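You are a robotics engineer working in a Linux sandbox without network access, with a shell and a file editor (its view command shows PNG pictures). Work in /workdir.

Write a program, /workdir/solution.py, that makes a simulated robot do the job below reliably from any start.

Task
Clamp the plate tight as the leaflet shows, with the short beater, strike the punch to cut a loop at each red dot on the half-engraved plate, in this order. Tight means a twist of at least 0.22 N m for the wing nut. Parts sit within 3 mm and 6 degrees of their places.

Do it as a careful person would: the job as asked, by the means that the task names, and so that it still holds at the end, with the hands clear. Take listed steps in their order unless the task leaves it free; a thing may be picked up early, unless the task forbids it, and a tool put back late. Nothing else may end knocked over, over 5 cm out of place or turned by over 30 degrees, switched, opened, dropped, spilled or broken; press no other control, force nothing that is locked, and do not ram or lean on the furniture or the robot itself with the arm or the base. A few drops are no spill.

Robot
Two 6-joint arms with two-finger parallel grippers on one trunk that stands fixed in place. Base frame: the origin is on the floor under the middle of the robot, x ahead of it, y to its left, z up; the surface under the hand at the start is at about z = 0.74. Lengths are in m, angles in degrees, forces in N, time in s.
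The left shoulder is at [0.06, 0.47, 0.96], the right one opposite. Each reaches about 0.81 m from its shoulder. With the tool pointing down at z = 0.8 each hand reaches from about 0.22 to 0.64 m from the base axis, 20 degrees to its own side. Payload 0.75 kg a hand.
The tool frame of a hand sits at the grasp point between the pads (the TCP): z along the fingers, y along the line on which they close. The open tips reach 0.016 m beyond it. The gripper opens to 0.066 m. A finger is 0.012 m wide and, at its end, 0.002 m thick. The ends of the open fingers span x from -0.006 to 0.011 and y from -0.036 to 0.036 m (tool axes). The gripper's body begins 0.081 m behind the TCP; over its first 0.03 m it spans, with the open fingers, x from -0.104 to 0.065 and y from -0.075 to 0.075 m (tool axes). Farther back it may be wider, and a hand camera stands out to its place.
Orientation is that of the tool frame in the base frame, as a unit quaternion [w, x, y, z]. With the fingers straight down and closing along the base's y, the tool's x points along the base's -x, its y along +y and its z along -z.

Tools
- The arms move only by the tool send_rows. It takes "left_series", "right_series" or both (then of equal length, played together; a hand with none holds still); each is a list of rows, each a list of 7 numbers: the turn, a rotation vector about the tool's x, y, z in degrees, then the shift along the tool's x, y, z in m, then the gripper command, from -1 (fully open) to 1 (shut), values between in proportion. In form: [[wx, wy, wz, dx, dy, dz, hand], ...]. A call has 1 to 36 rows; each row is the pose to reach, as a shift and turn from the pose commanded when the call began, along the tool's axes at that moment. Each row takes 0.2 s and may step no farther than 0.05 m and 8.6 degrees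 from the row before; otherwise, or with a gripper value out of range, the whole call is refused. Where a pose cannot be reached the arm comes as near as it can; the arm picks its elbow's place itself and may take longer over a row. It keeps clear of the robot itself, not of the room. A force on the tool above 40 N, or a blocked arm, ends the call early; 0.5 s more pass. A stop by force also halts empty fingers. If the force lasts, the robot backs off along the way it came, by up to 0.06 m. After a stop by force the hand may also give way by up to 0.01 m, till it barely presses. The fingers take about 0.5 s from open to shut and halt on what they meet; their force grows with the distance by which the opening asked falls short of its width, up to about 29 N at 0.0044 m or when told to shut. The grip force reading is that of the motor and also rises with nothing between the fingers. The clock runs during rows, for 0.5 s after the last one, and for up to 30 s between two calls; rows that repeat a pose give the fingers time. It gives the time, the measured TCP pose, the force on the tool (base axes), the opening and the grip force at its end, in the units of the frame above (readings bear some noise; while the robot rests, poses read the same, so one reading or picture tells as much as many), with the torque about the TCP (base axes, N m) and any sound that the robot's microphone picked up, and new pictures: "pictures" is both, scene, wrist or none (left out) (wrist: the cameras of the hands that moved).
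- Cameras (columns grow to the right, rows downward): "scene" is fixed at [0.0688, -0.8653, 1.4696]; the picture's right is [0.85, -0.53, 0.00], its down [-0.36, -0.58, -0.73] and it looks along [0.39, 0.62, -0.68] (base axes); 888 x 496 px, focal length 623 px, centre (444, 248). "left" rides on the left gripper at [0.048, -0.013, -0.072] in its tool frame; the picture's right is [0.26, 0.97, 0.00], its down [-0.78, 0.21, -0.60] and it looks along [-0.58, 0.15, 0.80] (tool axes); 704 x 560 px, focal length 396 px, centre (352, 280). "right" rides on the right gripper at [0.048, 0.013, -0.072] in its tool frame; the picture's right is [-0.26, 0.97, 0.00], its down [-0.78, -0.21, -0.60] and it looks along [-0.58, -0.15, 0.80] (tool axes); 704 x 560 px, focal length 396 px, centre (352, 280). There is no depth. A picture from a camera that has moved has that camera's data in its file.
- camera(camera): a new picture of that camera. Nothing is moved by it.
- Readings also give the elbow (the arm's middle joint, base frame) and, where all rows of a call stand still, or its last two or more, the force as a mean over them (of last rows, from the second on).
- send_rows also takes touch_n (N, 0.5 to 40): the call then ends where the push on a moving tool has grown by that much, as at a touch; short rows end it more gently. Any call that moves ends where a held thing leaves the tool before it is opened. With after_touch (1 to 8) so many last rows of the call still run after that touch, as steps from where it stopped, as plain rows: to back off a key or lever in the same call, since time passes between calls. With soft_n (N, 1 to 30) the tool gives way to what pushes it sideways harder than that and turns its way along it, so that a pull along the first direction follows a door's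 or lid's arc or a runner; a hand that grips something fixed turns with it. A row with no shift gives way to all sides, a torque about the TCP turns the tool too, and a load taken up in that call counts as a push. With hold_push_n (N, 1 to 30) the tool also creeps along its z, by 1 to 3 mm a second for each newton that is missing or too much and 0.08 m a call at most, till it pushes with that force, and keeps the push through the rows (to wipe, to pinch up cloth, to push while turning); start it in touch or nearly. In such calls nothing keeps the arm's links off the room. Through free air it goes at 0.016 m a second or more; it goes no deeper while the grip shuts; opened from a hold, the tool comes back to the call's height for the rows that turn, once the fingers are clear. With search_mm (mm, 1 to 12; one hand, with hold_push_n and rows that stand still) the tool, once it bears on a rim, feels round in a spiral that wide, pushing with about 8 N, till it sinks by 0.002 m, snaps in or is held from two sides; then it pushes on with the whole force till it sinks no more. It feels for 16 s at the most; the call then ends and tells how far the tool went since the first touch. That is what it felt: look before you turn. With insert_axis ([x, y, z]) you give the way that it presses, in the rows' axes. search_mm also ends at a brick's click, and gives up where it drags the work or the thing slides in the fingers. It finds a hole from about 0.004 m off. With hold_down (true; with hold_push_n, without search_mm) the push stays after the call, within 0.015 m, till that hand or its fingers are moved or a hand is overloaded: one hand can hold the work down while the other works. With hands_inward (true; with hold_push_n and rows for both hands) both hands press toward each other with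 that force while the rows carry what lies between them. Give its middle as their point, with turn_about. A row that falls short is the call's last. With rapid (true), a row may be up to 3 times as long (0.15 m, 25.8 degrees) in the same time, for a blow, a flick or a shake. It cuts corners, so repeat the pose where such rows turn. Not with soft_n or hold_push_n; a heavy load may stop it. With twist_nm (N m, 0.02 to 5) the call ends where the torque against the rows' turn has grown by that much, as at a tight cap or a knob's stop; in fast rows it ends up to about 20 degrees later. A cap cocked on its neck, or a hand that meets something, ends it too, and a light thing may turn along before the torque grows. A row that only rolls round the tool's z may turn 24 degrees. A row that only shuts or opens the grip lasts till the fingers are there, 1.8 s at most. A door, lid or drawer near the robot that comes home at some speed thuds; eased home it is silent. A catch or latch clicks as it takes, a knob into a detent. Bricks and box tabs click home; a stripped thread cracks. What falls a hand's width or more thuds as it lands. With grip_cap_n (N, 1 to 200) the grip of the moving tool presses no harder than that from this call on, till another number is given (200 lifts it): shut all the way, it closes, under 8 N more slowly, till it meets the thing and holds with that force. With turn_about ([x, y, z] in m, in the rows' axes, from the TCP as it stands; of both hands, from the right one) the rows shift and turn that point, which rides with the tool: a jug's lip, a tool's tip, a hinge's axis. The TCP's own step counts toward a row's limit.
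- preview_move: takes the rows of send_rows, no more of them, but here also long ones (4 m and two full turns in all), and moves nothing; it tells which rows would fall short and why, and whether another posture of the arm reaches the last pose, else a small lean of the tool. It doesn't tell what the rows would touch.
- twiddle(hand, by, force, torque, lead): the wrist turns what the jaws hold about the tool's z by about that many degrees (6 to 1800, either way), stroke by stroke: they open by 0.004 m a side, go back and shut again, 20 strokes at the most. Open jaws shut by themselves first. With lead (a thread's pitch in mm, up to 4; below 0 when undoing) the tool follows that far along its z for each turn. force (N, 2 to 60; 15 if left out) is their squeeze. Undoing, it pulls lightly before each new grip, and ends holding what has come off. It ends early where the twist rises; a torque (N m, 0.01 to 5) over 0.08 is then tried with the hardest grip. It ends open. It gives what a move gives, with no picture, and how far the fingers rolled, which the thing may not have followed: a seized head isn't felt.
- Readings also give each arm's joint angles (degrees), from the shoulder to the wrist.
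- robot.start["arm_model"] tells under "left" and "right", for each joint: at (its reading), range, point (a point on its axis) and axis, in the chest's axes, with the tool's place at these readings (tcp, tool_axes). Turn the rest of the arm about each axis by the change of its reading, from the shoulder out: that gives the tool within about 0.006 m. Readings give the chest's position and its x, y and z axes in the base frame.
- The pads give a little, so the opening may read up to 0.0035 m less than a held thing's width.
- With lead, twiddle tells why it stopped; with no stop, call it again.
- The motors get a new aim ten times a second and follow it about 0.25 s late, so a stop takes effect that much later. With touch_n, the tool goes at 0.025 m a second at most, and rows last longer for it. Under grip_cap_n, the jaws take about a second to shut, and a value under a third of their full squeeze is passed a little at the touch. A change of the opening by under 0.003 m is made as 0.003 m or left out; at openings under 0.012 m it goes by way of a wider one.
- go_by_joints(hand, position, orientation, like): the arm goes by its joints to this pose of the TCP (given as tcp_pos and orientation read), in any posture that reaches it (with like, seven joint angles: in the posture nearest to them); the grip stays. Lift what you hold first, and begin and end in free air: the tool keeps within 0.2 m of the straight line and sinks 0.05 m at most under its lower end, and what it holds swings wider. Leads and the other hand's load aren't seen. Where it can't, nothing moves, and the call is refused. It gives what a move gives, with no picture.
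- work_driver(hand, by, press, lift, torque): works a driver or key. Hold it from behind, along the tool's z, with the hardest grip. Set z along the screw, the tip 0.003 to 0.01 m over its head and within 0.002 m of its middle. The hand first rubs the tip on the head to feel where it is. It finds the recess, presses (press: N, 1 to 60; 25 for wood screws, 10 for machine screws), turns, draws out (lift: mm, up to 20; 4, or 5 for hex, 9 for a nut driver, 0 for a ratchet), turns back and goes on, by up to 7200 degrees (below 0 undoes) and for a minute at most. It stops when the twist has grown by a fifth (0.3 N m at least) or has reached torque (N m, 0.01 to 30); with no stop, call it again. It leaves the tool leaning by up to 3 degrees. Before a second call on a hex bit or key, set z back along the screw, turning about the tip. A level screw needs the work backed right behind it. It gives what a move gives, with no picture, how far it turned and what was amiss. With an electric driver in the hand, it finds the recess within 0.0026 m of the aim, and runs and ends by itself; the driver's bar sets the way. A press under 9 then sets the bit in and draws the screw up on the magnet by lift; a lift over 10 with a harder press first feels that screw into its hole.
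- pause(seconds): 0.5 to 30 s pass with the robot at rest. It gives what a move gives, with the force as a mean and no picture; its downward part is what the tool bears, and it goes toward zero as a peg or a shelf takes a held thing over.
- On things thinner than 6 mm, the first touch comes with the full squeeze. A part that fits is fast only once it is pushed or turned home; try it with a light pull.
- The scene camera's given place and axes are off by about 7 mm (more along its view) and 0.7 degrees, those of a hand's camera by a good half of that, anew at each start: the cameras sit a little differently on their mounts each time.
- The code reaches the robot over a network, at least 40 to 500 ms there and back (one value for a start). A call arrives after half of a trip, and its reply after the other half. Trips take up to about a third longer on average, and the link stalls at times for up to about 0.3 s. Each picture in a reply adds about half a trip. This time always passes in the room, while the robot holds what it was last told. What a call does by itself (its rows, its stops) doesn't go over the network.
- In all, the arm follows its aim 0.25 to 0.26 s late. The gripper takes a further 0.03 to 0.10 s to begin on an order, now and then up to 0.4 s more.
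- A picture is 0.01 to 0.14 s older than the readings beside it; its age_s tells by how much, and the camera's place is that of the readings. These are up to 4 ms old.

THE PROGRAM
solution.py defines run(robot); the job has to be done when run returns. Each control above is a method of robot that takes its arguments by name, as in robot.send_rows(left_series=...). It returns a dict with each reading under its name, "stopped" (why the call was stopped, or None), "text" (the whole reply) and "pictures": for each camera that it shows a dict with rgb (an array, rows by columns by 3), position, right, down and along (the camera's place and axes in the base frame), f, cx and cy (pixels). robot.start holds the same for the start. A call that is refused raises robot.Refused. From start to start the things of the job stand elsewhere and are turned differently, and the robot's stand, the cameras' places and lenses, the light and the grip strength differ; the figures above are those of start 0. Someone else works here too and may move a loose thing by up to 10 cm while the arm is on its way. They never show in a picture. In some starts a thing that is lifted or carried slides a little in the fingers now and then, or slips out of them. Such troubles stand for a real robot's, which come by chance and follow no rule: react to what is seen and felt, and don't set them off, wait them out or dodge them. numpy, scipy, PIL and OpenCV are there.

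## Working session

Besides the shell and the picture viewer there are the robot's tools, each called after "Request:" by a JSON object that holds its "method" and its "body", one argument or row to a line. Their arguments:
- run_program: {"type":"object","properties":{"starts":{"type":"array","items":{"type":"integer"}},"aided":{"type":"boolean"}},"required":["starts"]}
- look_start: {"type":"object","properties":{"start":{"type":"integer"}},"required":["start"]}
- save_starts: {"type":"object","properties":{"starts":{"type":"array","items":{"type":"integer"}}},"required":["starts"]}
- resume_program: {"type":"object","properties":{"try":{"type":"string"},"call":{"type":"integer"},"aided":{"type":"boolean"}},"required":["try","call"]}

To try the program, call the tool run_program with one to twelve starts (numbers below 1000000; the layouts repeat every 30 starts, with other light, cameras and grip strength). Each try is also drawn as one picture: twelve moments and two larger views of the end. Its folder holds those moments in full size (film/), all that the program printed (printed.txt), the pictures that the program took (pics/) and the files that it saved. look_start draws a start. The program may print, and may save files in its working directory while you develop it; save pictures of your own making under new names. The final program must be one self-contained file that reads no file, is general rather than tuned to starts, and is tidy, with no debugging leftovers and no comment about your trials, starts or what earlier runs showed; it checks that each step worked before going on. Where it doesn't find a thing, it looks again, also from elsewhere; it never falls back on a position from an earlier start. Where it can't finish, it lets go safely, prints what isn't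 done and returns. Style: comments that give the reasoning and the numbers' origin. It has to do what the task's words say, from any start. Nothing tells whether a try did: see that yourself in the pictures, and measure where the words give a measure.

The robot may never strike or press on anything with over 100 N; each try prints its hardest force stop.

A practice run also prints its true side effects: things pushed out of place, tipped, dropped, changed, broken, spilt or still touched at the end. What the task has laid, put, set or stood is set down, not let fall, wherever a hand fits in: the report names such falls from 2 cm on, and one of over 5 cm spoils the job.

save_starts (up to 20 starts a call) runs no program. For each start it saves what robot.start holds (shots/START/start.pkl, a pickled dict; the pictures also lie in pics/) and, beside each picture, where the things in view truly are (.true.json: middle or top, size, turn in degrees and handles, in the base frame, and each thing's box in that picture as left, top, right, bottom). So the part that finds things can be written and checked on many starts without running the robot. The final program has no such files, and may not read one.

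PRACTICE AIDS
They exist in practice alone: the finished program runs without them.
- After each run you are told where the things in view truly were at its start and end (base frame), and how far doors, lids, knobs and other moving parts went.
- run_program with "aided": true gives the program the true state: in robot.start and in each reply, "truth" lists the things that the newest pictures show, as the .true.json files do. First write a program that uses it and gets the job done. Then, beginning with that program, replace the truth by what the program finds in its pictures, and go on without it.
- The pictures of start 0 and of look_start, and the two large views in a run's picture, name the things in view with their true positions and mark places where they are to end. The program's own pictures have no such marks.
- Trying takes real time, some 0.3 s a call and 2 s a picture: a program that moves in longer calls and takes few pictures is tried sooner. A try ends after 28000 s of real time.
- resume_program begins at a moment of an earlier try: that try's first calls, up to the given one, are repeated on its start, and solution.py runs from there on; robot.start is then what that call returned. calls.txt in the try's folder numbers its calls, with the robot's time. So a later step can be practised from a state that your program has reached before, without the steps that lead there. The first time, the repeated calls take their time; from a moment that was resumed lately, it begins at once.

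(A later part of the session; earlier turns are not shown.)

```bash
cd /workdir && cat src/10_kin.py src/60_plan.py
```

```text
import contextlib
import copy
import itertools
from types import SimpleNamespace

import cv2
import numpy as np
from scipy.optimize import least_squares
from scipy.spatial import ConvexHull
from scipy.spatial.transform import Rotation

MM = 0.001
EX, EY, EZ = np.eye(3)
TABLE = 0.74                                   # height of the table top, from the task


class Failed(Exception):
    """A step did not work out; the message says which."""


class Stopped(Failed):
    """The robot ended a move early."""


class Lost(Failed):
    """A thing is not where it was thought to be, on the table or in the hand."""


class Moved(Lost):
    """A thing was gone when the hand came for it."""

    def __init__(self, thing):
        super().__init__(f"the {thing.name} is not where it was")
        self.thing = thing


def note(*words):
    print(*words, flush=True)


# ----------------------------------------------------------------------------------------------
# Poses (4 x 4 matrices, angles in degrees; everything also works on stacks of them)
# ----------------------------------------------------------------------------------------------

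def unit(v):
    return v / (np.linalg.norm(v, axis=-1, keepdims=True) + 1e-12)


def turn(axis, degrees):
    """Pose that turns about the x, y or z axis (0, 1, 2)."""
    a = np.radians(degrees)
    T = np.zeros(np.shape(a) + (4, 4))
    i, j = (axis + 1) % 3, (axis + 2) % 3
    T[..., axis, axis] = T[..., 3, 3] = 1
    T[..., i, i] = T[..., j, j] = np.cos(a)
    T[..., j, i] = np.sin(a)
    T[..., i, j] = -np.sin(a)
    return T


def shift(x, y=None, z=None):
    """Pose that shifts by a vector, or by three numbers."""
    v = np.asarray(x, float) if y is None else np.stack(np.broadcast_arrays(x, y, z), -1)
    T = np.zeros(v.shape[:-1] + (4, 4)) + np.eye(4)
    T[..., :3, 3] = v
    return T


def twist(v):
    """Pose from a shift and a rotation vector in radians (six numbers)."""
    T = shift(v[:3])
    T[:3, :3] = Rotation.from_rotvec(v[3:]).as_matrix()
    return T


def untwist(T):
    return np.concatenate([pos(T), Rotation.from_matrix(T[..., :3, :3]).as_rotvec()], -1)


def inv(T):
    return np.linalg.inv(T)


def pos(T):
    return T[..., :3, 3]


def apply(T, points):
    return points @ np.swapaxes(T[..., :3, :3], -1, -2) + T[..., None, :3, 3]


def angle_between(a, b):
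    return np.degrees(np.arccos(np.clip((unit(a) * unit(b)).sum(-1), -1, 1)))


def heading(v):
    return np.degrees(np.arctan2(v[..., 1], v[..., 0]))


def wrap(degrees, period=360):
    return (degrees + period / 2) % period - period / 2


def about(point, T):
    """The motion T, carried out about a point instead of the origin."""
    return shift(point) @ T @ shift(-np.asarray(point))


def pointing(yaw, pitch=0.0):
    """Tool axes with the fingers down and closing across `yaw`, then tipped forward by `pitch`."""
    return turn(2, yaw) @ turn(1, 180 - np.asarray(pitch, float))


# ----------------------------------------------------------------------------------------------
# Arm kinematics. Lengths and joint ranges are those of robot.start["arm_model"]; the left arm's
# joints 1, 4 and 6 count the other way round.
# ----------------------------------------------------------------------------------------------

SIDES = ("left", "right")
SHOULDER = {"left": np.array([0.06, 0.47, 0.96]), "right": np.array([0.06, -0.47, 0.96])}
JOINT_SIGN = {"left": np.array([-1, 1, 1, -1, 1, -1.0]), "right": np.ones(6)}
UPPER_ARM, FOREARM, HAND = np.array([0.05955, 0, 0.3]), 0.3, 0.2
# Ranges with room for offsets and friction. The elbow stays bent by 9 degrees and the wrist by
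# 14, since rows are poses and a straight elbow or wrist leaves the joints undetermined.
Q_LOW = np.array([-100, -60, 20, -165, 14, -168.0])
Q_HIGH = np.array([100, 69, 165, 165, 121, 168.0])


def nearest_side(point):
    return "left" if point[1] > 0 else "right"


def links(side, q):
    """Frames after each of the six joints; the last one is the tool's."""
    waist = shift(SHOULDER[side]) @ turn(2, q[..., 0])
    upper = waist @ turn(1, q[..., 1])
    fore = upper @ shift(UPPER_ARM) @ turn(1, q[..., 2])
    rolled = fore @ shift(FOREARM * EZ) @ turn(2, q[..., 3])
    wrist = rolled @ turn(1, q[..., 4])
    return waist, upper, fore, rolled, wrist, wrist @ shift(HAND * EZ) @ turn(2, q[..., 5])


def fk(side, q):
    return links(side, q)[-1]


def ik(side, T):
    """Joint angles for tool poses, elbow up. Where the arm is too short it is stretched out straight."""
    w = pos(T) - HAND * T[..., :3, 2] - SHOULDER[side]
    upper, crook = np.linalg.norm(UPPER_ARM), np.arctan2(UPPER_ARM[0], UPPER_ARM[2])
    c = ((w ** 2).sum(-1) - upper ** 2 - FOREARM ** 2) / (2 * upper * FOREARM)
    bend = np.arccos(np.clip(c, -1, 1))
    lean = (np.arctan2(np.hypot(w[..., 0], w[..., 1]), w[..., 2])
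            - np.arctan2(FOREARM * np.sin(bend), upper + FOREARM * np.cos(bend)))
    q1, q2, q3 = heading(w), np.degrees(lean - crook), np.degrees(bend + crook)
    M = turn(1, -q2 - q3) @ turn(2, -q1) @ T
    q5 = np.degrees(np.arccos(np.clip(M[..., 2, 2], -1, 1)))
    q6 = np.degrees(np.arctan2(M[..., 2, 1], -M[..., 2, 0]))
    return np.stack([q1, q2, q3, heading(M[..., :3, 2]), q5, q6], -1)


def joint_room(q):
    """Degrees left to the nearest end of a joint's range; below zero if out of reach."""
    return np.minimum(q - Q_LOW, Q_HIGH - q).min(-1)


def posture(side, T, near, point=np.zeros(3), keep=()):
    """Joint angles for a tool pose. At the end of the reach, or with some joints kept as in `near`,
    the hand tips a little instead, so that `point` (tool frame) still gets to its place."""
    q = ik(side, T)
    if joint_room(q) >= 0 and not keep:
        return q
    if keep or abs(q - near).max() < 45:
        q = np.array(near)
    free = np.setdiff1d(range(6), keep)

    def misses(x):
        q[free] = x
        F = fk(side, q)
        return np.r_[pos((F - T) @ shift(point)) / (0.1 * MM), np.degrees(untwist(F @ inv(T))[3:])]

    low, high = Q_LOW[free], Q_HIGH[free]
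    q[free] = least_squares(misses, np.clip(q[free], low + 1e-3, high - 1e-3), bounds=(low, high), max_nfev=40).x
    return q


def jacobian(side, q):
    """Shift (m) and turn (rad) of the tool, in base axes, for one degree of each joint."""
    frames = links(side, q)
    axes = np.array([T[:3, k] for T, k in zip(frames, (2, 1, 1, 2, 1, 2))])
    arms = pos(frames[-1]) - np.array([pos(T) for T in frames])
    return np.radians(np.c_[np.cross(axes, arms), axes].T)


def gravity_torque(side, q, load):
    """N m on each joint from the links (about 0.8, 0.7 and 0.9 kg) and a load at the TCP."""
    frames = links(side, q)
    s, e, w, t = (pos(frames[k]) for k in (1, 2, 3, 5))
    masses = [(0.8, s + 0.7 * (e - s), 1), (0.73, e + 0.55 * (w - e), 2),
              (0.9, w + 0.4 * (t - w), 5), (load, t, 5)]
    return np.stack([sum((np.cross(c - pos(T), -9.81 * m * EZ) * T[..., :3, k]).sum(-1)
                         for m, c, last in masses if j <= last)
                     for j, (T, k) in enumerate(zip(frames, (2, 1, 1, 2, 1, 2)))], -1)


def lifting_reserve(side, q, load):
    """N m that the shoulder has to spare. It was measured to stall when it lifts against 11.7."""
    return 11.7 - gravity_torque(side, q, load)[..., 1]


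# ----------------------------------------------------------------------------------------------
# Planning. The far side of the block is at the very end of both arms' reach, so the way a part
# is taken decides whether it can be put there; where no grip suits both ends it is set down and
# taken anew.
# ----------------------------------------------------------------------------------------------

def disc(radius):
    return cv2.getStructuringElement(cv2.MORPH_ELLIPSE, (2 * radius + 1, 2 * radius + 1))


class Terrain:
    """The height of all that stands on the table, by the millimetre.

    What is above it can also be reached from straight above, so one test covers the way in too.
    """
    CORNER, SIZE = np.array([0.1, -0.85]), np.array([900, 1700])

    def __init__(self, things, aim=2):
        """`aim`: mm by which the hand may be off when it is lined up with care; else that is 7."""
        height = np.full(self.SIZE, TABLE, np.float32)
        for shape, T in [(TRUNK, np.eye(4))] + things:
            for solid in shape.solids:
                cells = (apply(T, solid.corners)[:, :2] - self.CORNER) / MM
                low, high = (np.clip(c, 0, self.SIZE).astype(int) for c in (cells.min(0), cells.max(0) + 2))
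                x, y = np.mgrid[low[0]:high[0], low[1]:high[1]] * MM + self.CORNER[:, None, None]
                top = solid.roof(T, x, y)
                if shape.hollow:
                    inside = np.hypot(x - T[0, 3], y - T[1, 3]) < shape.hollow[0] * MM
                    top[inside] = T[2, 3] + shape.hollow[1] * MM
                patch = height[low[0]:high[0], low[1]:high[1]]
                np.maximum(patch, top, out=patch)
        self.tight, self.wide = cv2.dilate(height, disc(aim)), cv2.dilate(height, disc(7))

    def gap(self, heights, T, points):
        """For each pose, how far the lowest of these points is above the ground under it."""
        gaps = []
        for first in range(0, len(T), 500):
            P = apply(T[first:first + 500].astype(np.float32), points.astype(np.float32))
            i, j = (np.clip((P[..., k] - self.CORNER[k]) / MM + 0.5, 0, self.SIZE[k] - 1).astype(int)
                    for k in (0, 1))
            gaps.append((P[..., 2] - heights[i, j]).min(-1))
        return np.concatenate(gaps) if gaps else np.zeros(0)


FINGER_SKIN = cover(FINGER, 5 * MM)
BODY_SKIN = np.concatenate([cover(solid, 14 * MM) for solid in HAND_BODY])


def finger_points(*openings):
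    return np.concatenate([apply(T, FINGER_SKIN) for opening in openings for T in both_fingers(opening)])


def pose_costs(side, T, terrain, openings, load, lift=0.04):
    """How awkward each tool pose is: about 0 with room all round, infinite if it cannot be had."""
    flat = T.reshape(-1, 4, 4)
    costs = np.full(len(flat), np.inf)
    # At full stretch a degree of shoulder or elbow is worth under a millimetre, which `posture` makes up for.
    spare = np.array([0, -1.3, 4, 0, 0, 0])
    room = joint_room(ik(side, flat) + spare)
    k = np.flatnonzero(room > 1.5)
    room = np.minimum(room[k], joint_room(ik(side, shift(lift * EZ) @ flat[k]) + spare) + 1)
    k, room = k[room > 1.5], room[room > 1.5]
    fingers = finger_points(*openings)
    corners = np.concatenate([solid.corners for solid in HAND_BODY])
    for heights, points, least in ((terrain.tight, corners, 2), (terrain.tight, fingers, 0.4),
                                   (terrain.wide, BODY_SKIN, 2)):
        gap = terrain.gap(heights, flat[k], points)
        k, room, gap = (a[gap > least * MM] for a in (k, room, gap))
    costs[k] = (2 * np.exp(-room / 7) + np.exp(-gap / (6 * MM))
                + 0.8 * (terrain.gap(terrain.wide, flat[k], fingers) < 0)
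                + (2.5 * np.maximum(0.5 - lifting_reserve(side, ik(side, flat[k]), load), 0)) ** 2)
    return costs.reshape(T.shape[:-2])


def pinch(point, yaw, pitch, depth):
    """Tool pose that has `point` (mm) between the pads, `depth` mm beyond the TCP."""
    return shift(np.array(point) * MM) @ pointing(yaw, pitch) @ shift(-PAD_X, 0, -depth * MM)


def settling(shape, lean=0, rest=np.eye(4)):
    """A part that is put down leaning about x rocks on its lowest edge into a rest: both poses."""
    put, settled = resting(shape, turn(0, lean) @ rest), resting(shape, rest)
    edge = shape.corners[apply(put, shape.corners)[:, 2] < 0.1 * MM].mean(0)
    return put, shift(apply(put - settled, edge[None])[0] * [1, 1, 0]) @ settled


class Kind:
    """How a sort of part is handled.

    `grips`: (tool pose in the part's frame, cost); `width`: what the fingers span in them;
    `alike`: turns that leave it looking the same; `rests`: the ways to put it on the table;
    `play`: mm and degrees by which it may sit off the grip, along and about the tool's axes.
    """

    def __init__(self, name, shape, mass, width, grips, alike, rests=None, play=((3, 1, 3), (2, 6, 2))):
        self.name, self.shape, self.mass, self.width = name, shape, mass, width * MM
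        self.grips, self.grip_costs = (np.array(column) for column in zip(*grips))
        self.alike, self.rests = np.reshape(alike, (-1, 4, 4)), rests or [settling(shape)]
        self.play, self.held_shape = play, shape
        self.wide = min(self.width + 14 * MM, MAX_OPENING)      # opening on the way to it
        self.loose = self.width + 5 * MM                        # opening that lets it go
        self.exact = True

    def rough(self, pose, roll, opening):
        """Grips for a part that no hand can take squarely: the open fingers straddle it askew,
        and turn it as they shut. That is good enough to bring it nearer."""
        foot = shift(*apply(pose, self.shape.middle[None])[0, :2], apply(pose, self.shape.corners)[:, 2].min())
        lying = inv(foot) @ pose
        outward = heading(pos(pose) - SHOULDER[nearest_side(pos(pose))])
        yaw, pitch, along, aside, z = np.array(list(itertools.product(
            outward + np.arange(-90, 90, 5), PITCHES[4:], range(-15, 6, 5), range(-8, 9, 4), (5, 6.5, 9, 10.5)))).T
        grips = (turn(2, yaw) @ shift(along * MM, aside * MM, z * MM) @ pointing(0, pitch) @ turn(2, roll)
                 @ shift(-PAD_X, 0, -15 * MM))
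        square = np.unique((lying @ self.alike[:, None] @ self.grips)[..., :3, 1].reshape(-1, 3).round(2), axis=0)
        askew = np.degrees(np.arccos(np.minimum(abs(square @ grips[:, :3, 1].T).max(0), 1)))
        grips = inv(lying) @ grips
        costs = steep(pitch) + (askew / 45) ** 2 + (along / 12) ** 2 + abs(aside) / 12 + (z - 5) / 3
        # The part has to lie between the middles of the pads.
        skin = np.concatenate([cover(solid, 5 * MM) for solid in self.shape.solids])
        between = abs(apply(inv(grips), skin)[..., ::2] - (PAD_X, 6 * MM)).max(-1) < 6 * MM
        keep = between.sum(1) >= 4
        rough = Kind(self.name, self.shape, self.mass, 8, zip(grips[keep], costs[keep]), np.eye(4), [(lying, lying)])
        rough.wide, rough.loose, rough.exact = opening, MAX_OPENING, False
        return rough


SMALL_PARTS = ("post", "strap", "nut")
ROUND = turn(2, np.arange(0, 360, 7.5))
HALF_TURN = turn(2, [0, 180])
PITCHES = (-40, -30, -20, -10, 0, 10, 20, 30, 38, 44, 48, 52, 56, 60)


def steep(pitch):
    """A steep hand is the stiffest. Tipped backward, its camera looks straight down and misses the foot."""
    return (pitch / 55) ** 2 + np.maximum(-pitch, 0) / 25


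KINDS = {kind.name: kind for kind in (
    Kind("anvil", ANVIL, 0.28, 50, [(pinch((0, 0, z), 0, p, 10), steep(p) + (z - 13) / 4)
                                    for p in PITCHES for z in (13, 14.5, 16)], ROUND),
    Kind("ring", RING, 0.1, 17.5, [(pinch((0, 63.2, 12.5), yaw, p, 11), 3 * steep(p))
                                   for p in PITCHES[1:] for yaw in (0, 180)], ROUND),
    Kind("plate", PLATE, 0.35, 4, [(turn(2, a) @ shift(0, 82 * MM, 20 * MM) @ turn(0, -lean) @ pinch((0, 0, 0), yaw, p, 8),
                                    3 * steep(p) + abs(lean - 12) / 15)
                                   for a in range(0, 360, 6) for p in (-20, 0, 20) for yaw in (0, 180)
                                   for lean in (4, 12)], np.eye(4),
         play=((0.7, 0.7, 0.05), (0.1, 0.1, 1))),   # only a short arc of its rim is seen in the hand
    Kind("post", POST, 0.08, 18, [(pinch((0, 0, z), 0, p, d), steep(p) + (z - 27) / 20 + (d - 6) / 12)
                                  for p in PITCHES for z, d in ((27, 6), (33, 9), (36, 12))],
         [ROUND, about(POST.middle, turn(0, 180)) @ ROUND]),
    Kind("strap", STRAP, 0.05, 18, [(pinch((x, 0, z), 0, p, 11), steep(p) + (x / 25) ** 2 + (z - 7) / 5)
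                                    for p in PITCHES for x in (-26, -18, -9, 0, 9, 18) for z in (7, 8.5)], HALF_TURN),
    Kind("nut", NUT, 0.03, 41, [(pinch((0, 0, 18), 90, p, d), (d - 7) / 8)
                                for p in range(-115, 116, 5) for d in (7, 13, 15)], HALF_TURN,
         [settling(NUT, a) for a in (0, 20, -20, 28, -28)] + 2 * [settling(NUT, 0, turn(0, 110))]),
)}


class Station:
    """A place where a part is taken or put: for each arm and grip, the best way to hold it there."""

    def __init__(self, kind, poses, terrain, openings, slack=None):
        """`poses`: the part's poses that will do; `slack`: what each costs beyond the rest."""
        self.poses = (np.reshape(poses, (-1, 1, 4, 4)) @ kind.alike).reshape(-1, 4, 4)
        tools = self.poses[None] @ kind.grips[:, None]
        costs = np.array([pose_costs(side, tools, terrain, openings, kind.mass) for side in SIDES])
        costs += 0.5 * (angle_between(tools[..., :3, 2], -EZ) / 55) ** 2
        if slack is not None:
            costs += np.repeat(slack, len(kind.alike))
        self.choice, self.costs = costs.argmin(-1), costs.min(-1)
        self.least = (self.costs + kind.grip_costs).min()
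        self.settle = None                      # on the table: how the part moves once it is let go


class Move:
    """One arm takes a part at one pose and puts it at another, in one grip."""

    def __init__(self, kind, first, second):
        costs = first.costs + second.costs + kind.grip_costs
        best = np.unravel_index(np.argmin(costs), costs.shape)
        self.cost, self.side, self.grip = costs[best], SIDES[best[0]], kind.grips[best[1]]
        self.start, self.end = first.poses[first.choice[best]], second.poses[second.choice[best]]
        self.kind, self.settle = kind, second.settle


def parking_stations(kind, terrain, block, rng):
    """Random free patches of the table, each as a place to put a part and a place to take it from."""
    room = int(kind.shape.radius / MM) + 16     # a finger still fits beside its neighbours
    patch = disc(room) > 0
    for _ in range(20000):
        spot = rng.uniform((worktop(block)[0, 0] + room * MM, -0.48), (0.6, 0.45))
        if rng.random() < 0.4:
            spot[1] = rng.normal(0, 0.12)       # both arms reach the middle
        i, j = ((spot - terrain.CORNER) / MM).astype(int)
        heights = terrain.tight[i - room:i + room + 1, j - room:j + room + 1]
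        if heights.shape == patch.shape and heights[patch].max() < TABLE + MM:
            site = shift(*spot, TABLE) @ turn(2, rng.uniform(0, 360))
            put, settled = site @ np.array(kind.rests[rng.integers(len(kind.rests))])
            station = Station(kind, put, terrain, (kind.width, kind.loose))
            station.settle, station.settled = settled @ inv(put), settled
            if np.isfinite(station.least):
                yield station


REGRASP = 2.5                                   # cost of setting a part down on the way


def plan_move(kind, start, goal, terrain, block, rng):
    """The first move of the cheapest chain that brings a part from one station to another."""
    best = Move(kind, start, goal)
    cost, stops = best.cost, []
    for put in parking_stations(kind, terrain, block, rng):
        if cost < start.least + goal.least + REGRASP + 0.03 * len(stops) or len(stops) >= 250:
            break
        put.again = Station(kind, put.settled, terrain, (kind.width, kind.wide))
        put.reach, put.rest = Move(kind, start, put), Move(kind, put.again, goal).cost + REGRASP
        chains = [(put, put.rest)]
        for other in stops:
            chains += [(a, (a.again.costs + b.costs + kind.grip_costs).min() + REGRASP + b.rest)
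                       for a, b in ((put, other), (other, put))]
        for first, rest in chains:
            if first.reach.cost + rest < cost:
                best, cost = first.reach, first.reach.cost + rest
        stops.append(put)
    best.total, best.searched = cost, len(stops)
    return best if np.isfinite(cost) else None


def plan_fetch(kind, pose, terrain, with_part, block, rng):
    """A move that brings a part to a patch where a hand has it easy; in a rough grip if need be."""
    # The wider the fingers, the surer a rough grip; but the block or the leaflet may leave no room for them.
    # Rolled a little, the hand lifts one side of its body over the block's edge.
    ways = (kind.rough(pose, roll, opening * MM) for roll in (0, 22, -22) for opening in (66, 52, 42, 34))
    for way in itertools.chain([kind], ways if kind.name in SMALL_PARTS else ()):
        start = Station(way, pose, terrain if way.exact else with_part, (way.width, way.wide)[not way.exact:])
        if start.least < (4 if way.exact else np.inf):
            break
    else:
        return None
    if not way.exact:                           # only the best few grips are tried at the patches
        keep = np.argsort((start.costs + way.grip_costs).min(0))[:12]
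        way.grips, way.grip_costs = way.grips[keep], way.grip_costs[keep]
        start = Station(way, pose, with_part, (way.wide,))
    moves = []
    for put in itertools.islice(parking_stations(way, terrain, block, rng), 80):
        move = Move(way, start, put)
        reach = np.linalg.norm((pos(move.end) - SHOULDER[move.side])[:2])
        move.cost += (3 * np.linalg.norm(pos(move.end) - pos(pose)) + 20 * max(reach - 0.5, 0)
                      + abs(heading((move.end @ inv(pose))[:3, 0])) / 200)
        moves.append(move)
    best = min(moves, key=lambda move: move.cost, default=None)
    return best if best and np.isfinite(best.cost) else None
```

```bash
cd /workdir && cat src/20_shapes.py src/40_arm.py
```

```text
# ----------------------------------------------------------------------------------------------
# Shapes. Each thing is a few convex solids; they give its outline in a picture, what it hides
# and what a hand must keep clear of. Sizes are in mm, measured with the hand cameras.
# ----------------------------------------------------------------------------------------------

class Solid:
    def __init__(self, corners, contrast=None):
        """`contrast`: how it differs from its surroundings in (lightness, redness, yellowness)."""
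        hull = ConvexHull(np.asarray(corners, float) * MM)
        self.corners = hull.points[np.sort(hull.vertices)]
        self.planes = hull.equations[np.unique(hull.equations.round(5), axis=0, return_index=True)[1]]
        self.contrast = contrast

    def depth(self, points):
        """Distance outside the solid (too small near its edges, which is the safe side)."""
        return (points @ self.planes[:, :3].T + self.planes[:, 3]).max(-1)

    def roof(self, T, x, y):
        """Height of the solid's top over these places when it stands at T; zero beside it."""
        n = self.planes[:, :3] @ T[:3, :3].T
        n[abs(n[:, 2]) < 1e-6, 2] = 1e-6
        z = (n @ pos(T) - self.planes[:, 3] - x[..., None] * n[:, 0] - y[..., None] * n[:, 1]) / n[:, 2]
        top = z[..., n[:, 2] > 0].min(-1)
        return np.where(top >= z[..., n[:, 2] < 0].max(-1), top, 0)

    def hides(self, eye, points, margin):
        """Whether the solid, grown by a margin, lies between the eye and each point."""
        start = self.planes[:, :3] @ eye + self.planes[:, 3] - margin
        slope = (points - eye) @ self.planes[:, :3].T
        t = -start / np.where(abs(slope) < 1e-9, 1e-9, slope)
        enters = np.where(slope < -1e-9, t, 0).max(1)
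        leaves = np.where(slope >= -1e-9, t, 1).min(1)
        return enters < np.minimum(leaves, 1)


def circle(radius, z, at=(0, 0), n=48):
    a = np.arange(n) * 2 * np.pi / n
    return np.c_[at[0] + radius * np.cos(a), at[1] + radius * np.sin(a), np.full(n, z)]


def lathe(profile, at=(0, 0), n=48):
    """Corners of a round solid from (radius, height) pairs."""
    return np.concatenate([circle(r, z, at, n) for r, z in profile])


def box(x, y, z):
    return np.array([(a, b, c) for a in x for b in y for c in z], float)


class Rim:
    """A circular edge that is not on the outline: round a hole, or where two faces meet.

    `half` says where it shows, on the side "near" to the eye, "far" from it or "all" round;
    `facing` is the way (up 1, down -1) from which it can be seen at all.
    """

    def __init__(self, radius, z, half, contrast=None, at=(0, 0), facing=1):
        self.radius, self.half, self.contrast, self.facing = radius * MM, half, contrast, facing
        self.centre = np.array([at[0], at[1], z]) * MM


class Shape:
    def __init__(self, solids, rims=(), outlined=None, hollow=None, blur=1.2):
        """`outlined`: the solids whose outline is looked for; `hollow`: radius and floor of a hole;
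        `blur`: pixels by which an edge may lie off the outline."""
        self.solids, self.rims, self.hollow, self.blur = list(solids), list(rims), hollow, blur
        self.outlined = self.solids if outlined is None else list(outlined)
        self.corners = np.concatenate([s.corners for s in self.solids])
        self.middle = (self.corners.min(0) + self.corners.max(0)) / 2
        self.radius = np.linalg.norm(self.corners - self.middle, axis=1).max()

    def plain(self, blur):
        """The shape for views in which its colour is lost in shade or glare: any edge will do."""
        return Shape([Solid(solid.corners / MM) for solid in self.solids], blur=blur)


def cover(solid, step):
    """Points on a solid's surface, about `step` apart, its corners among them."""
    found = []
    for a, b, c in solid.corners[ConvexHull(solid.corners).simplices]:
        n = int(max(np.linalg.norm([a - b, b - c, c - a], axis=1)) / step * 1.5) + 1
        u, v = np.nonzero(np.add.outer(np.arange(n + 1), np.arange(n + 1)) <= n)
        found.append(a + np.outer(u / n, b - a) + np.outer(v / n, c - a))
    found = np.concatenate(found)
    return np.r_[solid.corners, found[np.unique(np.floor(found / step), axis=0, return_index=True)[1]]]


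# Contrasts of the materials against the grey table and the brown block.
GOLD, BLUE, BROWN, PALE = (0.25, 0, 0.8), (0, -0.6, -0.6), (0, 1.5, 0), (1, 0, 0)
STEEL_ON_WOOD, TEAL = (0.15, -1.2, 0), (0, -1, 0)

# The block's frame is at the middle of its top, with x towards the stud farthest from the robot.
BLOCK_HEIGHT, BLOCK_RADIUS = 30, 151.4
STUD_CIRCLE, STUD_HEIGHT, SOCKET_CIRCLE, SOCKET_HEIGHT, SCREW_CIRCLE = 108, 68.4, 135, 9.5, 125
STATIONS = (0, 120, -120)


def polar(radius, degrees):
    return radius * np.array([np.cos(np.radians(degrees)), np.sin(np.radians(degrees))])


def block_shape(stud_contrast):
    slab = Solid(lathe([(BLOCK_RADIUS, -BLOCK_HEIGHT), (BLOCK_RADIUS, -1)], n=72))
    seen = [Solid(lathe([(53.4, 0), (53.4, 4.7)], n=72), PALE)]
    dark = tuple(-np.array(PALE))
    rims = [Rim(BLOCK_RADIUS, -1, "far", BROWN), Rim(25.5, 5.3, "near", dark), Rim(25.5, 0, "far", dark)]
    for a in STATIONS:
        seen.append(Solid(lathe([(12.6, 0), (12.6, SOCKET_HEIGHT)], polar(SOCKET_CIRCLE, a)), (0.4, 0, 0.6)))
        seen.append(Solid(lathe([(3.85, 0), (3.85, STUD_HEIGHT - 1), (2.9, STUD_HEIGHT)],
                                polar(STUD_CIRCLE, a), 24), stud_contrast))
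        rims.append(Rim(5.5, 0.5, "all", (0.5, -1, 0), polar(SCREW_CIRCLE, a + 60)))
    return Shape([slab] + seen, rims, outlined=seen)


BLOCK = block_shape(STEEL_ON_WOOD)
BLOCK_CLOSE = block_shape(None)                 # seen from low down, a stud has anything behind it


def turned_shape(radius, height, chamfer):
    """A steel cylinder. Its colour is the table's, but the top's chamfer always shows."""
    profile = [(radius - chamfer, 0), (radius, chamfer), (radius, height - chamfer), (radius - chamfer, height)]
    return Shape([Solid(lathe(profile))],
                 [Rim(radius, height - chamfer, "near", PALE), Rim(radius, chamfer, "near", PALE, facing=-1)],
                 blur=1.9)


def beater_section(x, half_width, height, radius, inset=0):
    """Corners of a cut across the beater: a box with round edges."""
    return np.concatenate([circle(radius - inset, x, (y, z), 12)[:, [2, 0, 1]]
                           for y in (radius - half_width, half_width - radius) for z in (radius, height - radius)])


# Every part's frame is at the middle of its foot, with z up as it sits in the finished job.
ANVIL = turned_shape(25, 18, 1)
POST = turned_shape(9, 40, 1)
RING = Shape([Solid(lathe([(70.4, 0), (72, 1.6), (72, 16.4), (70.4, 18)], n=72), BROWN)],
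             [Rim(54.5, 16.4, "near", (0, -1.5, 0)), Rim(54.5, 1.6, "far", (0, -1.5, 0))], hollow=(54.5, 0))
DOT_CIRCLE, DOT_ANGLES, PLATE_FLOOR = 52, (154, 180, 206), 9
DOTS = np.array([[*polar(DOT_CIRCLE, a), PLATE_FLOOR] for a in DOT_ANGLES]) * MM
PLATE = Shape([Solid(lathe([(74, 0), (80, 8), (85.5, 26), (84, 28)], n=72))],
              [Rim(85.1, 26.4, "all", (0.7, 0, 0.6)), Rim(82.6, 26.4, "all", (-0.7, 0, -0.3))]
              + [Rim(3, PLATE_FLOOR, "all", (0, 1, -0.5), polar(DOT_CIRCLE, a)) for a in DOT_ANGLES],
              outlined=[], hollow=(77, PLATE_FLOOR))
STRAP = Shape([Solid(box((-34, 34), (-9, 9), (0, 12)), BLUE)],
              [Rim(4.5, 12, "all", (-1, 0, 0)), Rim(4.5, 0, "all", (-1, 0, 0), facing=-1)])
WING = ((6.8, 2.5), (16.2, 6.4), (20.8, 14), (20.2, 21.7), (19.2, 24.2), (15.9, 25.5), (12, 24.6), (6.9, 11))
NUT = Shape([Solid(lathe([(9.7, 0), (7.8, 10.8)], n=32), GOLD)]
            + [Solid([(s * x, y, z) for x, z in WING for y in (-2.3, 2.3)], GOLD) for s in (1, -1)])
BEATER = Shape([Solid(np.concatenate([beater_section(*s) for s in sections]), BROWN) for sections in (
    ((125, 27.3, 44.3, 10, 5.5), (123.3, 27.3, 44.3, 10, 1.7), (119, 27.3, 44.3, 10), (68, 26.5, 43.3, 10),
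     (-64, 15.9, 31, 7.5)),
    ((-63, 15.9, 31, 7.5), (-122, 15.8, 28.5, 7.5), (-125, 15.8, 28.5, 7.5, 2)))], blur=2)
PUNCH = Shape([Solid(lathe([(1, 10), (3.7, 21), (4.7, 30), (5.45, 46), (6.7, 97)], n=24), TEAL),
               Solid(lathe([(6.7, 97), (8.1, 113), (8.2, 117), (6.2, 119.3), (3, 120)], n=24)),
               Solid(lathe([(0.3, 0), (1, 10)], n=24))], blur=1.6)
STAND = Shape([Solid(lathe([(30, 0), (32, 2), (32, 40), (30, 42)]), (0, 0.6, 0.8))])
PUNCH_IN_STAND = 6 * MM                         # the floor of the stand's hole
LEAFLET = Shape([Solid([(x, y, z) for y in (-210, 210) for x, z in ((0, 0), (0, 8), (110, 265), (193, 0))], PALE)])

# The hand in tool axes. A finger is a wedge that thickens from its tip; it is given for a shut
# hand and moves out by half the opening. The slim one is what the hand's own camera sees of it.
TIP, PAD_X, MAX_OPENING = 16 * MM, 2.8 * MM, 0.066
FINGER = Solid(np.concatenate([box((2.8 - w, 2.8 + w), y, (z,)) for w, y, z in (
    (5, (0, 2), 16), (11, (0, 10), 0), (24, (3.5, 26), -30), (31, (5, 38), -46), (24, (7, 40), -66))]))
SLIM_FINGER = Solid(np.r_[box((-2.0, 7.7), (0, 2.1), (16,)), box((-28.5, 34.2), (7.0,), (-60,)),
                          box((-18, 23.6), (33.3,), (-60,))], (-1, 0, 0))
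FINGER_EDGES = (((16.3, 18.9, -25), (7.9, 2.5, 15)), ((6.7, 0.07, 16), (-1, -0.05, 15.7)),
                ((-2.4, 0.05, 14.7), (-16.3, 3.8, -25)))
HAND_BODY = [Solid(box((-26, 22), (-88, 88), (-93, -64))),                        # rail
             Solid(np.r_[box((20, 66), (-25, 25), (-86, -72)), box((40, 62), (-22, 22), (-64,))]),  # camera
             Solid(np.r_[box((-126, -40), (-38, 38), (-130, -108)), box((-116, -96), (-38, 38), (-88,))]),
             Solid(box((-42, 32), (-36, 36), (-215, -92)))]                        # motor and wrist

# The robot's own deck and turrets (base frame), as near as it lets a hand come to them.
TRUNK = Shape([Solid(box((0, 175), (-700, 700), (700, 833)))]
              + [Solid(lathe([(112, 700), (112, 990)], at[:2] / MM, 24)) for at in SHOULDER.values()])


def both_fingers(opening):
    return [flip @ shift(0, opening / 2, 0) for flip in (np.eye(4), np.diag([1, -1, 1, 1.0]))]


def arm_shapes(side, q, opening):
    """Forearm, hand and fingers as (shape, pose) pairs."""
    frames = links(side, q)
    return ([(Shape([Solid(lathe([(45, 0), (45, 330)], n=8))]), frames[2]), (Shape(HAND_BODY), frames[5])]
            + [(Shape([FINGER]), frames[5] @ T) for T in both_fingers(opening)])


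# ----------------------------------------------------------------------------------------------
# Moving an arm. Plans are in true joint angles; the motors read these less the calibrated
# offsets, and are commanded that much further as their friction will hold them back.
# ----------------------------------------------------------------------------------------------

SHOULDER_JOINT = np.array([0, 1.0, 0, 0, 0, 0])


def quaternion_pose(p, q):
    T = shift(p)
    T[:3, :3] = Rotation.from_quat([*q[1:], q[0]]).as_matrix()
    return T


class Arm:
    def __init__(self, robot, side):
        self.robot, self.side = robot, side
        self.offsets = np.zeros(6)
        self.hold, self.load = None, 0.0        # what is in the hand, and its mass in kg
        self.grip = -1.0
        self.learned = np.zeros((2, 6))         # lag beyond the model, going up and going down
        self.read(robot.start)
        picture = robot.start["pictures"][side]
        camera = shift(picture["position"])
        axes = np.array([picture[k] for k in ("right", "down", "along")]).T
        camera[:3, :3] = Rotation.from_matrix(axes).as_matrix()
        self.nominal_mount = inv(self.reported) @ camera
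        self.mount = self.nominal_mount.copy()
        self.rebase(self.reported, self.motors)

    def rebase(self, command, command_q, adrift=True):
        self.command, self.command_q = command, command_q.copy()
        self.aim = self.q                       # the posture that the command is meant to give
        self.way = np.zeros(6)                  # the way each joint last went
        self.adrift = adrift                    # whether the robot's own command may differ from this one

    # -- readings --

    def read(self, reply):
        self.reply, s = reply, self.side
        self.reported = quaternion_pose(reply[s + "_tcp_pos"], reply[s + "_orientation"])
        self.opening, self.force = reply[s + "_gripper_width"], np.array(reply[s + "_ft_force"])
        self.twist = self.reported[:3, 2] @ reply[s + "_ft_torque"]     # N m about the fingers' axis
        # The angles are rounded to 0.1 degrees, which is 1 mm at the tool; the pose refines them.
        q = np.delete(reply[s + "_joint angles"], 2) * JOINT_SIGN[s]
        T = fk(s, q)
        miss = np.r_[pos(self.reported) - pos(T), untwist(self.reported @ inv(T))[3:]]
        weight = 1 / np.array([1e-4] * 3 + [1e-3] * 3)
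        J = jacobian(s, q) * weight[:, None]
        self.motors = q + np.linalg.solve(J.T @ J + np.eye(6) / 0.05 ** 2, J.T @ (miss * weight))

    @property
    def q(self):
        return self.motors + self.offsets

    @property
    def tool(self):
        return fk(self.side, self.q)

    def look(self):
        """A picture with the arm at rest."""
        self.view = View(self, self.send([self.command], pictures="wrist")["pictures"][self.side])
        return self.view

    # -- commands --

    def call(self, control, **arguments):
        try:
            self.read(control(**arguments))
        except self.robot.Refused as refusal:
            self.adrift = True
            raise Stopped(str(refusal)) from refusal
        if self.reply["stopped"]:
            # After a stop the robot takes a measured pose as its command.
            self.rebase(self.reported, self.motors)
            raise (Lost if "left the tool" in self.reply["stopped"] else Stopped)(self.reply["stopped"])

    def neutral(self, q):
        """The command under which the joints stay at a posture, with their friction to spare both ways."""
        return q - self.offsets - (self.lag(q, np.ones(6)) + self.lag(q, -np.ones(6))) / 2

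    def anchor(self, q):
        """Goes to a posture by an absolute command. Rows count from the robot's last command, which it
        changes without saying to what after a stop or at the end of its reach."""
        command_q = self.neutral(q)
        T = fk(self.side, command_q)
        x, y, z, w = Rotation.from_matrix(T[:3, :3]).as_quat().tolist()
        like = np.insert(q * JOINT_SIGN[self.side], 2, 0).tolist()
        self.call(self.robot.go_by_joints, hand=self.side, position=pos(T).tolist(), orientation=[w, x, y, z], like=like)
        self.rebase(T, command_q, False)

    def send(self, poses, **options):
        """Commands these poses, one a row, in as many calls as it takes."""
        for first in range(0, len(poses), 36):
            batch = poses[first:first + 36]
            steps = untwist(inv(self.command) @ np.array(batch))
            rows = np.c_[np.degrees(steps[:, 3:]), steps[:, :3], np.full(len(batch), self.grip)]
            self.call(self.robot.send_rows, **{self.side + "_series": rows.tolist()}, **options)
            self.command = batch[-1]
        return self.reply

    def lag(self, q, way):
        """Degrees by which each motor comes to rest off its command, going one way or the other.

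        Measured in slow moves through free air; it grows with the torque that a joint bears.
        """
        g = gravity_torque(self.side, q, self.load)
        up = [-0.13, 0.085 * g[1] - 0.4, -0.15, 0.5 * g[3] - 0.15, 0.5 * g[4] - 0.1, -0.1]
        down = [0.15, 0.24 * g[1] + 0.6, 0.15 * g[2], 0.5 * g[3] + 0.15, 0.5 * g[4] + 0.28, 0.1]
        return np.where(way > 0, up + self.learned[0], down + self.learned[1])

    def rows(self, first, last, rapid=False):
        """Poses from one command to the next. A row may step 0.05 m and 8.6 degrees, or 24 if it only
        rolls; a rapid one thrice that."""
        span = untwist(inv(fk(self.side, first)) @ fk(self.side, last))
        most = 8.2 if (last - first)[:5].any() else 23
        share = max(np.linalg.norm(span[:3]) / 0.047, np.degrees(np.linalg.norm(span[3:])) / most)
        return list(fk(self.side, np.linspace(first, last, int(share / (3 if rapid else 1)) + 2)[1:]))

    def drive(self, q, path, speed, hold=1, **options):
        """Commands the way from posture q through others, at so many metres a row at the most."""
        command_q, way, poses = self.command_q, self.way, [self.command]
        for goal in path:
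            change = goal - q
            moves = abs(change) > 0.03          # a third of an encoder step
            way = np.where(moves, np.sign(change), way)
            span = np.linalg.norm(pos(fk(self.side, q)) - pos(fk(self.side, goal)))
            rows, share = np.ceil(max(span / speed, abs(change).max() / speed / 400, 1)), 0.0
            while share < 0.999:
                step = 1 / rows
                if change[1] < -0.03 and not options.get("rapid"):
                    # A shoulder that is asked to lift faster than it can trips the force stop.
                    step = min(step, max(2 * lifting_reserve(self.side, q + change * share, self.load), 0.6) / -change[1])
                share = min(share + step, 1)
                via = q + change * share
                aim = np.where(moves, via - self.offsets - self.lag(via, way), command_q)
                poses += self.rows(command_q, aim, options.get("rapid"))
                command_q = aim
            q = np.where(moves, goal, q)
        self.send(poses[1:] + poses[-1:] * hold, **options)
        self.command_q, self.way, self.aim = command_q, way, q

    def follow(self, path, speed=0.04, **options):
        """Moves through postures in free air."""
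        if self.adrift:
            with contextlib.suppress(Stopped):
                before = self.q
                self.anchor(self.q)
                dbg("anchor", self.q - before)
        leg = path[-1] - ([self.q] + list(path))[-2]
        self.drive(self.q, path, speed, **options)
        self.adrift = np.linalg.norm(pos(self.tool - fk(self.side, self.aim))) > 12 * MM
        if self.adrift: dbg("ADRIFT", self.side, speed, self.q - self.aim, self.q.round())
        # Only slow last legs show the friction; fast ones overshoot.
        if speed <= 0.015 and not self.adrift:
            miss = np.clip(self.q - self.aim, -0.5, 0.5) * (abs(leg) > 0.4) * 0.35
            self.learned = np.clip(self.learned + [miss * (self.way > 0), miss * (self.way < 0)], -0.8, 0.8)

    def ease(self, path, speed=0.004, **options):
        """Slow moves in or near contact. They go on from the last aim and not from the readings,
        so the soft joints give way to what the hand meets."""
        self.drive(self.aim, path, speed, **options)

    def relax(self):
        """Takes the strain off whatever the hand touches: the joints are told to stay where they are."""
        q, command_q = self.q, self.neutral(self.q)
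        self.send(self.rows(self.command_q, command_q))
        self.command_q, self.aim, self.way = command_q, q, np.zeros(6)

    def stir(self, radius):
        """Draws a small circle with waist and wrist, while shoulder and elbow keep their push. The more
        level the hand, the flatter the circle, since the wrist would only bob it up and down."""
        share = np.array([0.3, 0, 0, 1, 1, 0])
        slopes = jacobian(self.side, self.aim)[:3] * share * [[1], [1], [0.7]]
        steer = share[:, None] * np.linalg.pinv(np.r_[slopes, 0.2 * MM * np.eye(6)])[:, :2]
        middle = self.aim
        self.ease([middle + steer @ polar(radius, a) for a in range(0, 361, 45)] + [middle], 0.01)

    def dipped(self, q, depth):
        """The posture in which the shoulder alone has taken the tool down by so much."""
        return q + SHOULDER_JOINT * depth / -jacobian(self.side, q)[2, 1]

    def descend(self, landing, beyond=0.0, speed=0.003):
        """Comes down to a posture by the shoulder, and is told to go `beyond` it. Small steps first
        take up the friction, which varies by several millimetres; the rest is then followed exactly."""
        start, drop = self.tool[2, 3], self.tool[2, 3] - fk(self.side, landing)[2, 3]
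        # The first step starts from the present command, or half a degree short of where the shoulder should give.
        expected = self.lag(self.q, np.ones(6))[1]
        spare = (self.motors - self.command_q)[1] - expected if self.way[1] > 0 else 0.5
        self.aim = self.q - SHOULDER_JOINT * spare
        for _ in range(8):
            self.ease([self.dipped(self.aim, 2.5 * MM)], speed)
            if start - self.tool[2, 3] > MM:
                break
        dbg("descend", _, spare, (self.q - self.aim)[1], (start - self.tool[2, 3]) * 1e3, drop * 1e3)
        self.ease([self.dipped(self.aim, max(drop - start + self.tool[2, 3], 0) + beyond)], speed)
        short = drop - start + self.tool[2, 3]
        if short > 1.5 * MM and not beyond:
            self.ease([self.dipped(self.aim, min(short, 6 * MM))], speed)

    def line_up(self, T, height, point=np.zeros(3), tolerance=0.6 * MM):
        """Gets ready to come down onto a pose by the shoulder alone; gives the posture down there.

        The shoulder moves smoothly, but the other joints stick and then jump by half a degree,
        some 2 mm at the tool. So they are set beforehand: the wrist is drawn back and brought up
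        again till the shoulder's arc takes `point` (tool frame) through its place.
        """
        hover = self.dipped(posture(self.side, T, self.q, point), -height)
        change = np.where(abs(hover - self.q) > [0.3, 0.15, 0.7, 2, 2, 2], hover - self.q, 0)
        if change.any():
            self.follow([self.q + change], 0.01)
        for attempt in range(8):
            landing = posture(self.side, T, self.q, point, keep=(0, 2, 3, 4, 5))
            miss = np.linalg.norm(pos((fk(self.side, landing) - T) @ shift(point)))
            change = (posture(self.side, T, self.q, point, keep=(0, 2)) - self.q) * [0, 0, 0, 1, 1, 1]
            if attempt == 7 or (miss < tolerance * (1 + attempt / 6) and abs(change).max() < 1):
                dbg("line_up", attempt, miss * 1e3)
                return landing
            moves = abs(change) > [1, 1, 1, 0.1, 0.1, 0.4]
            self.follow([self.q + (change - 1.1) * moves, self.q + change * moves], 0.008)

    def line(self, start, end, step=0.015, **how):
        """Postures along a straight line between two tool poses, without the first."""
        span = np.r_[pos(end) - pos(start), untwist(end @ inv(start))[3:]]
        n = int(max(np.linalg.norm(span[:3]) / step, np.degrees(np.linalg.norm(span[3:])) / 10)) + 1
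        path = [self.q]
        for k in range(1, n + 1):
            path.append(posture(self.side, about(pos(start), twist(span * k / n)) @ start, path[-1], **how))
        return path[1:]

    def rise(self, height, speed=0.012):
        self.follow(self.line(self.tool, shift(height * EZ) @ self.tool, 0.01), speed)

    def open_to(self, opening):
        """Sets the fingers' opening for the moves that follow."""
        self.grip = float(np.clip(1 - 2 * opening / MAX_OPENING, -1, 1))

    def set_grip(self, opening, **options):
        """Opens or shuts the fingers with the arm at rest."""
        self.open_to(opening)
        self.send([self.command] * 3, **options)
```

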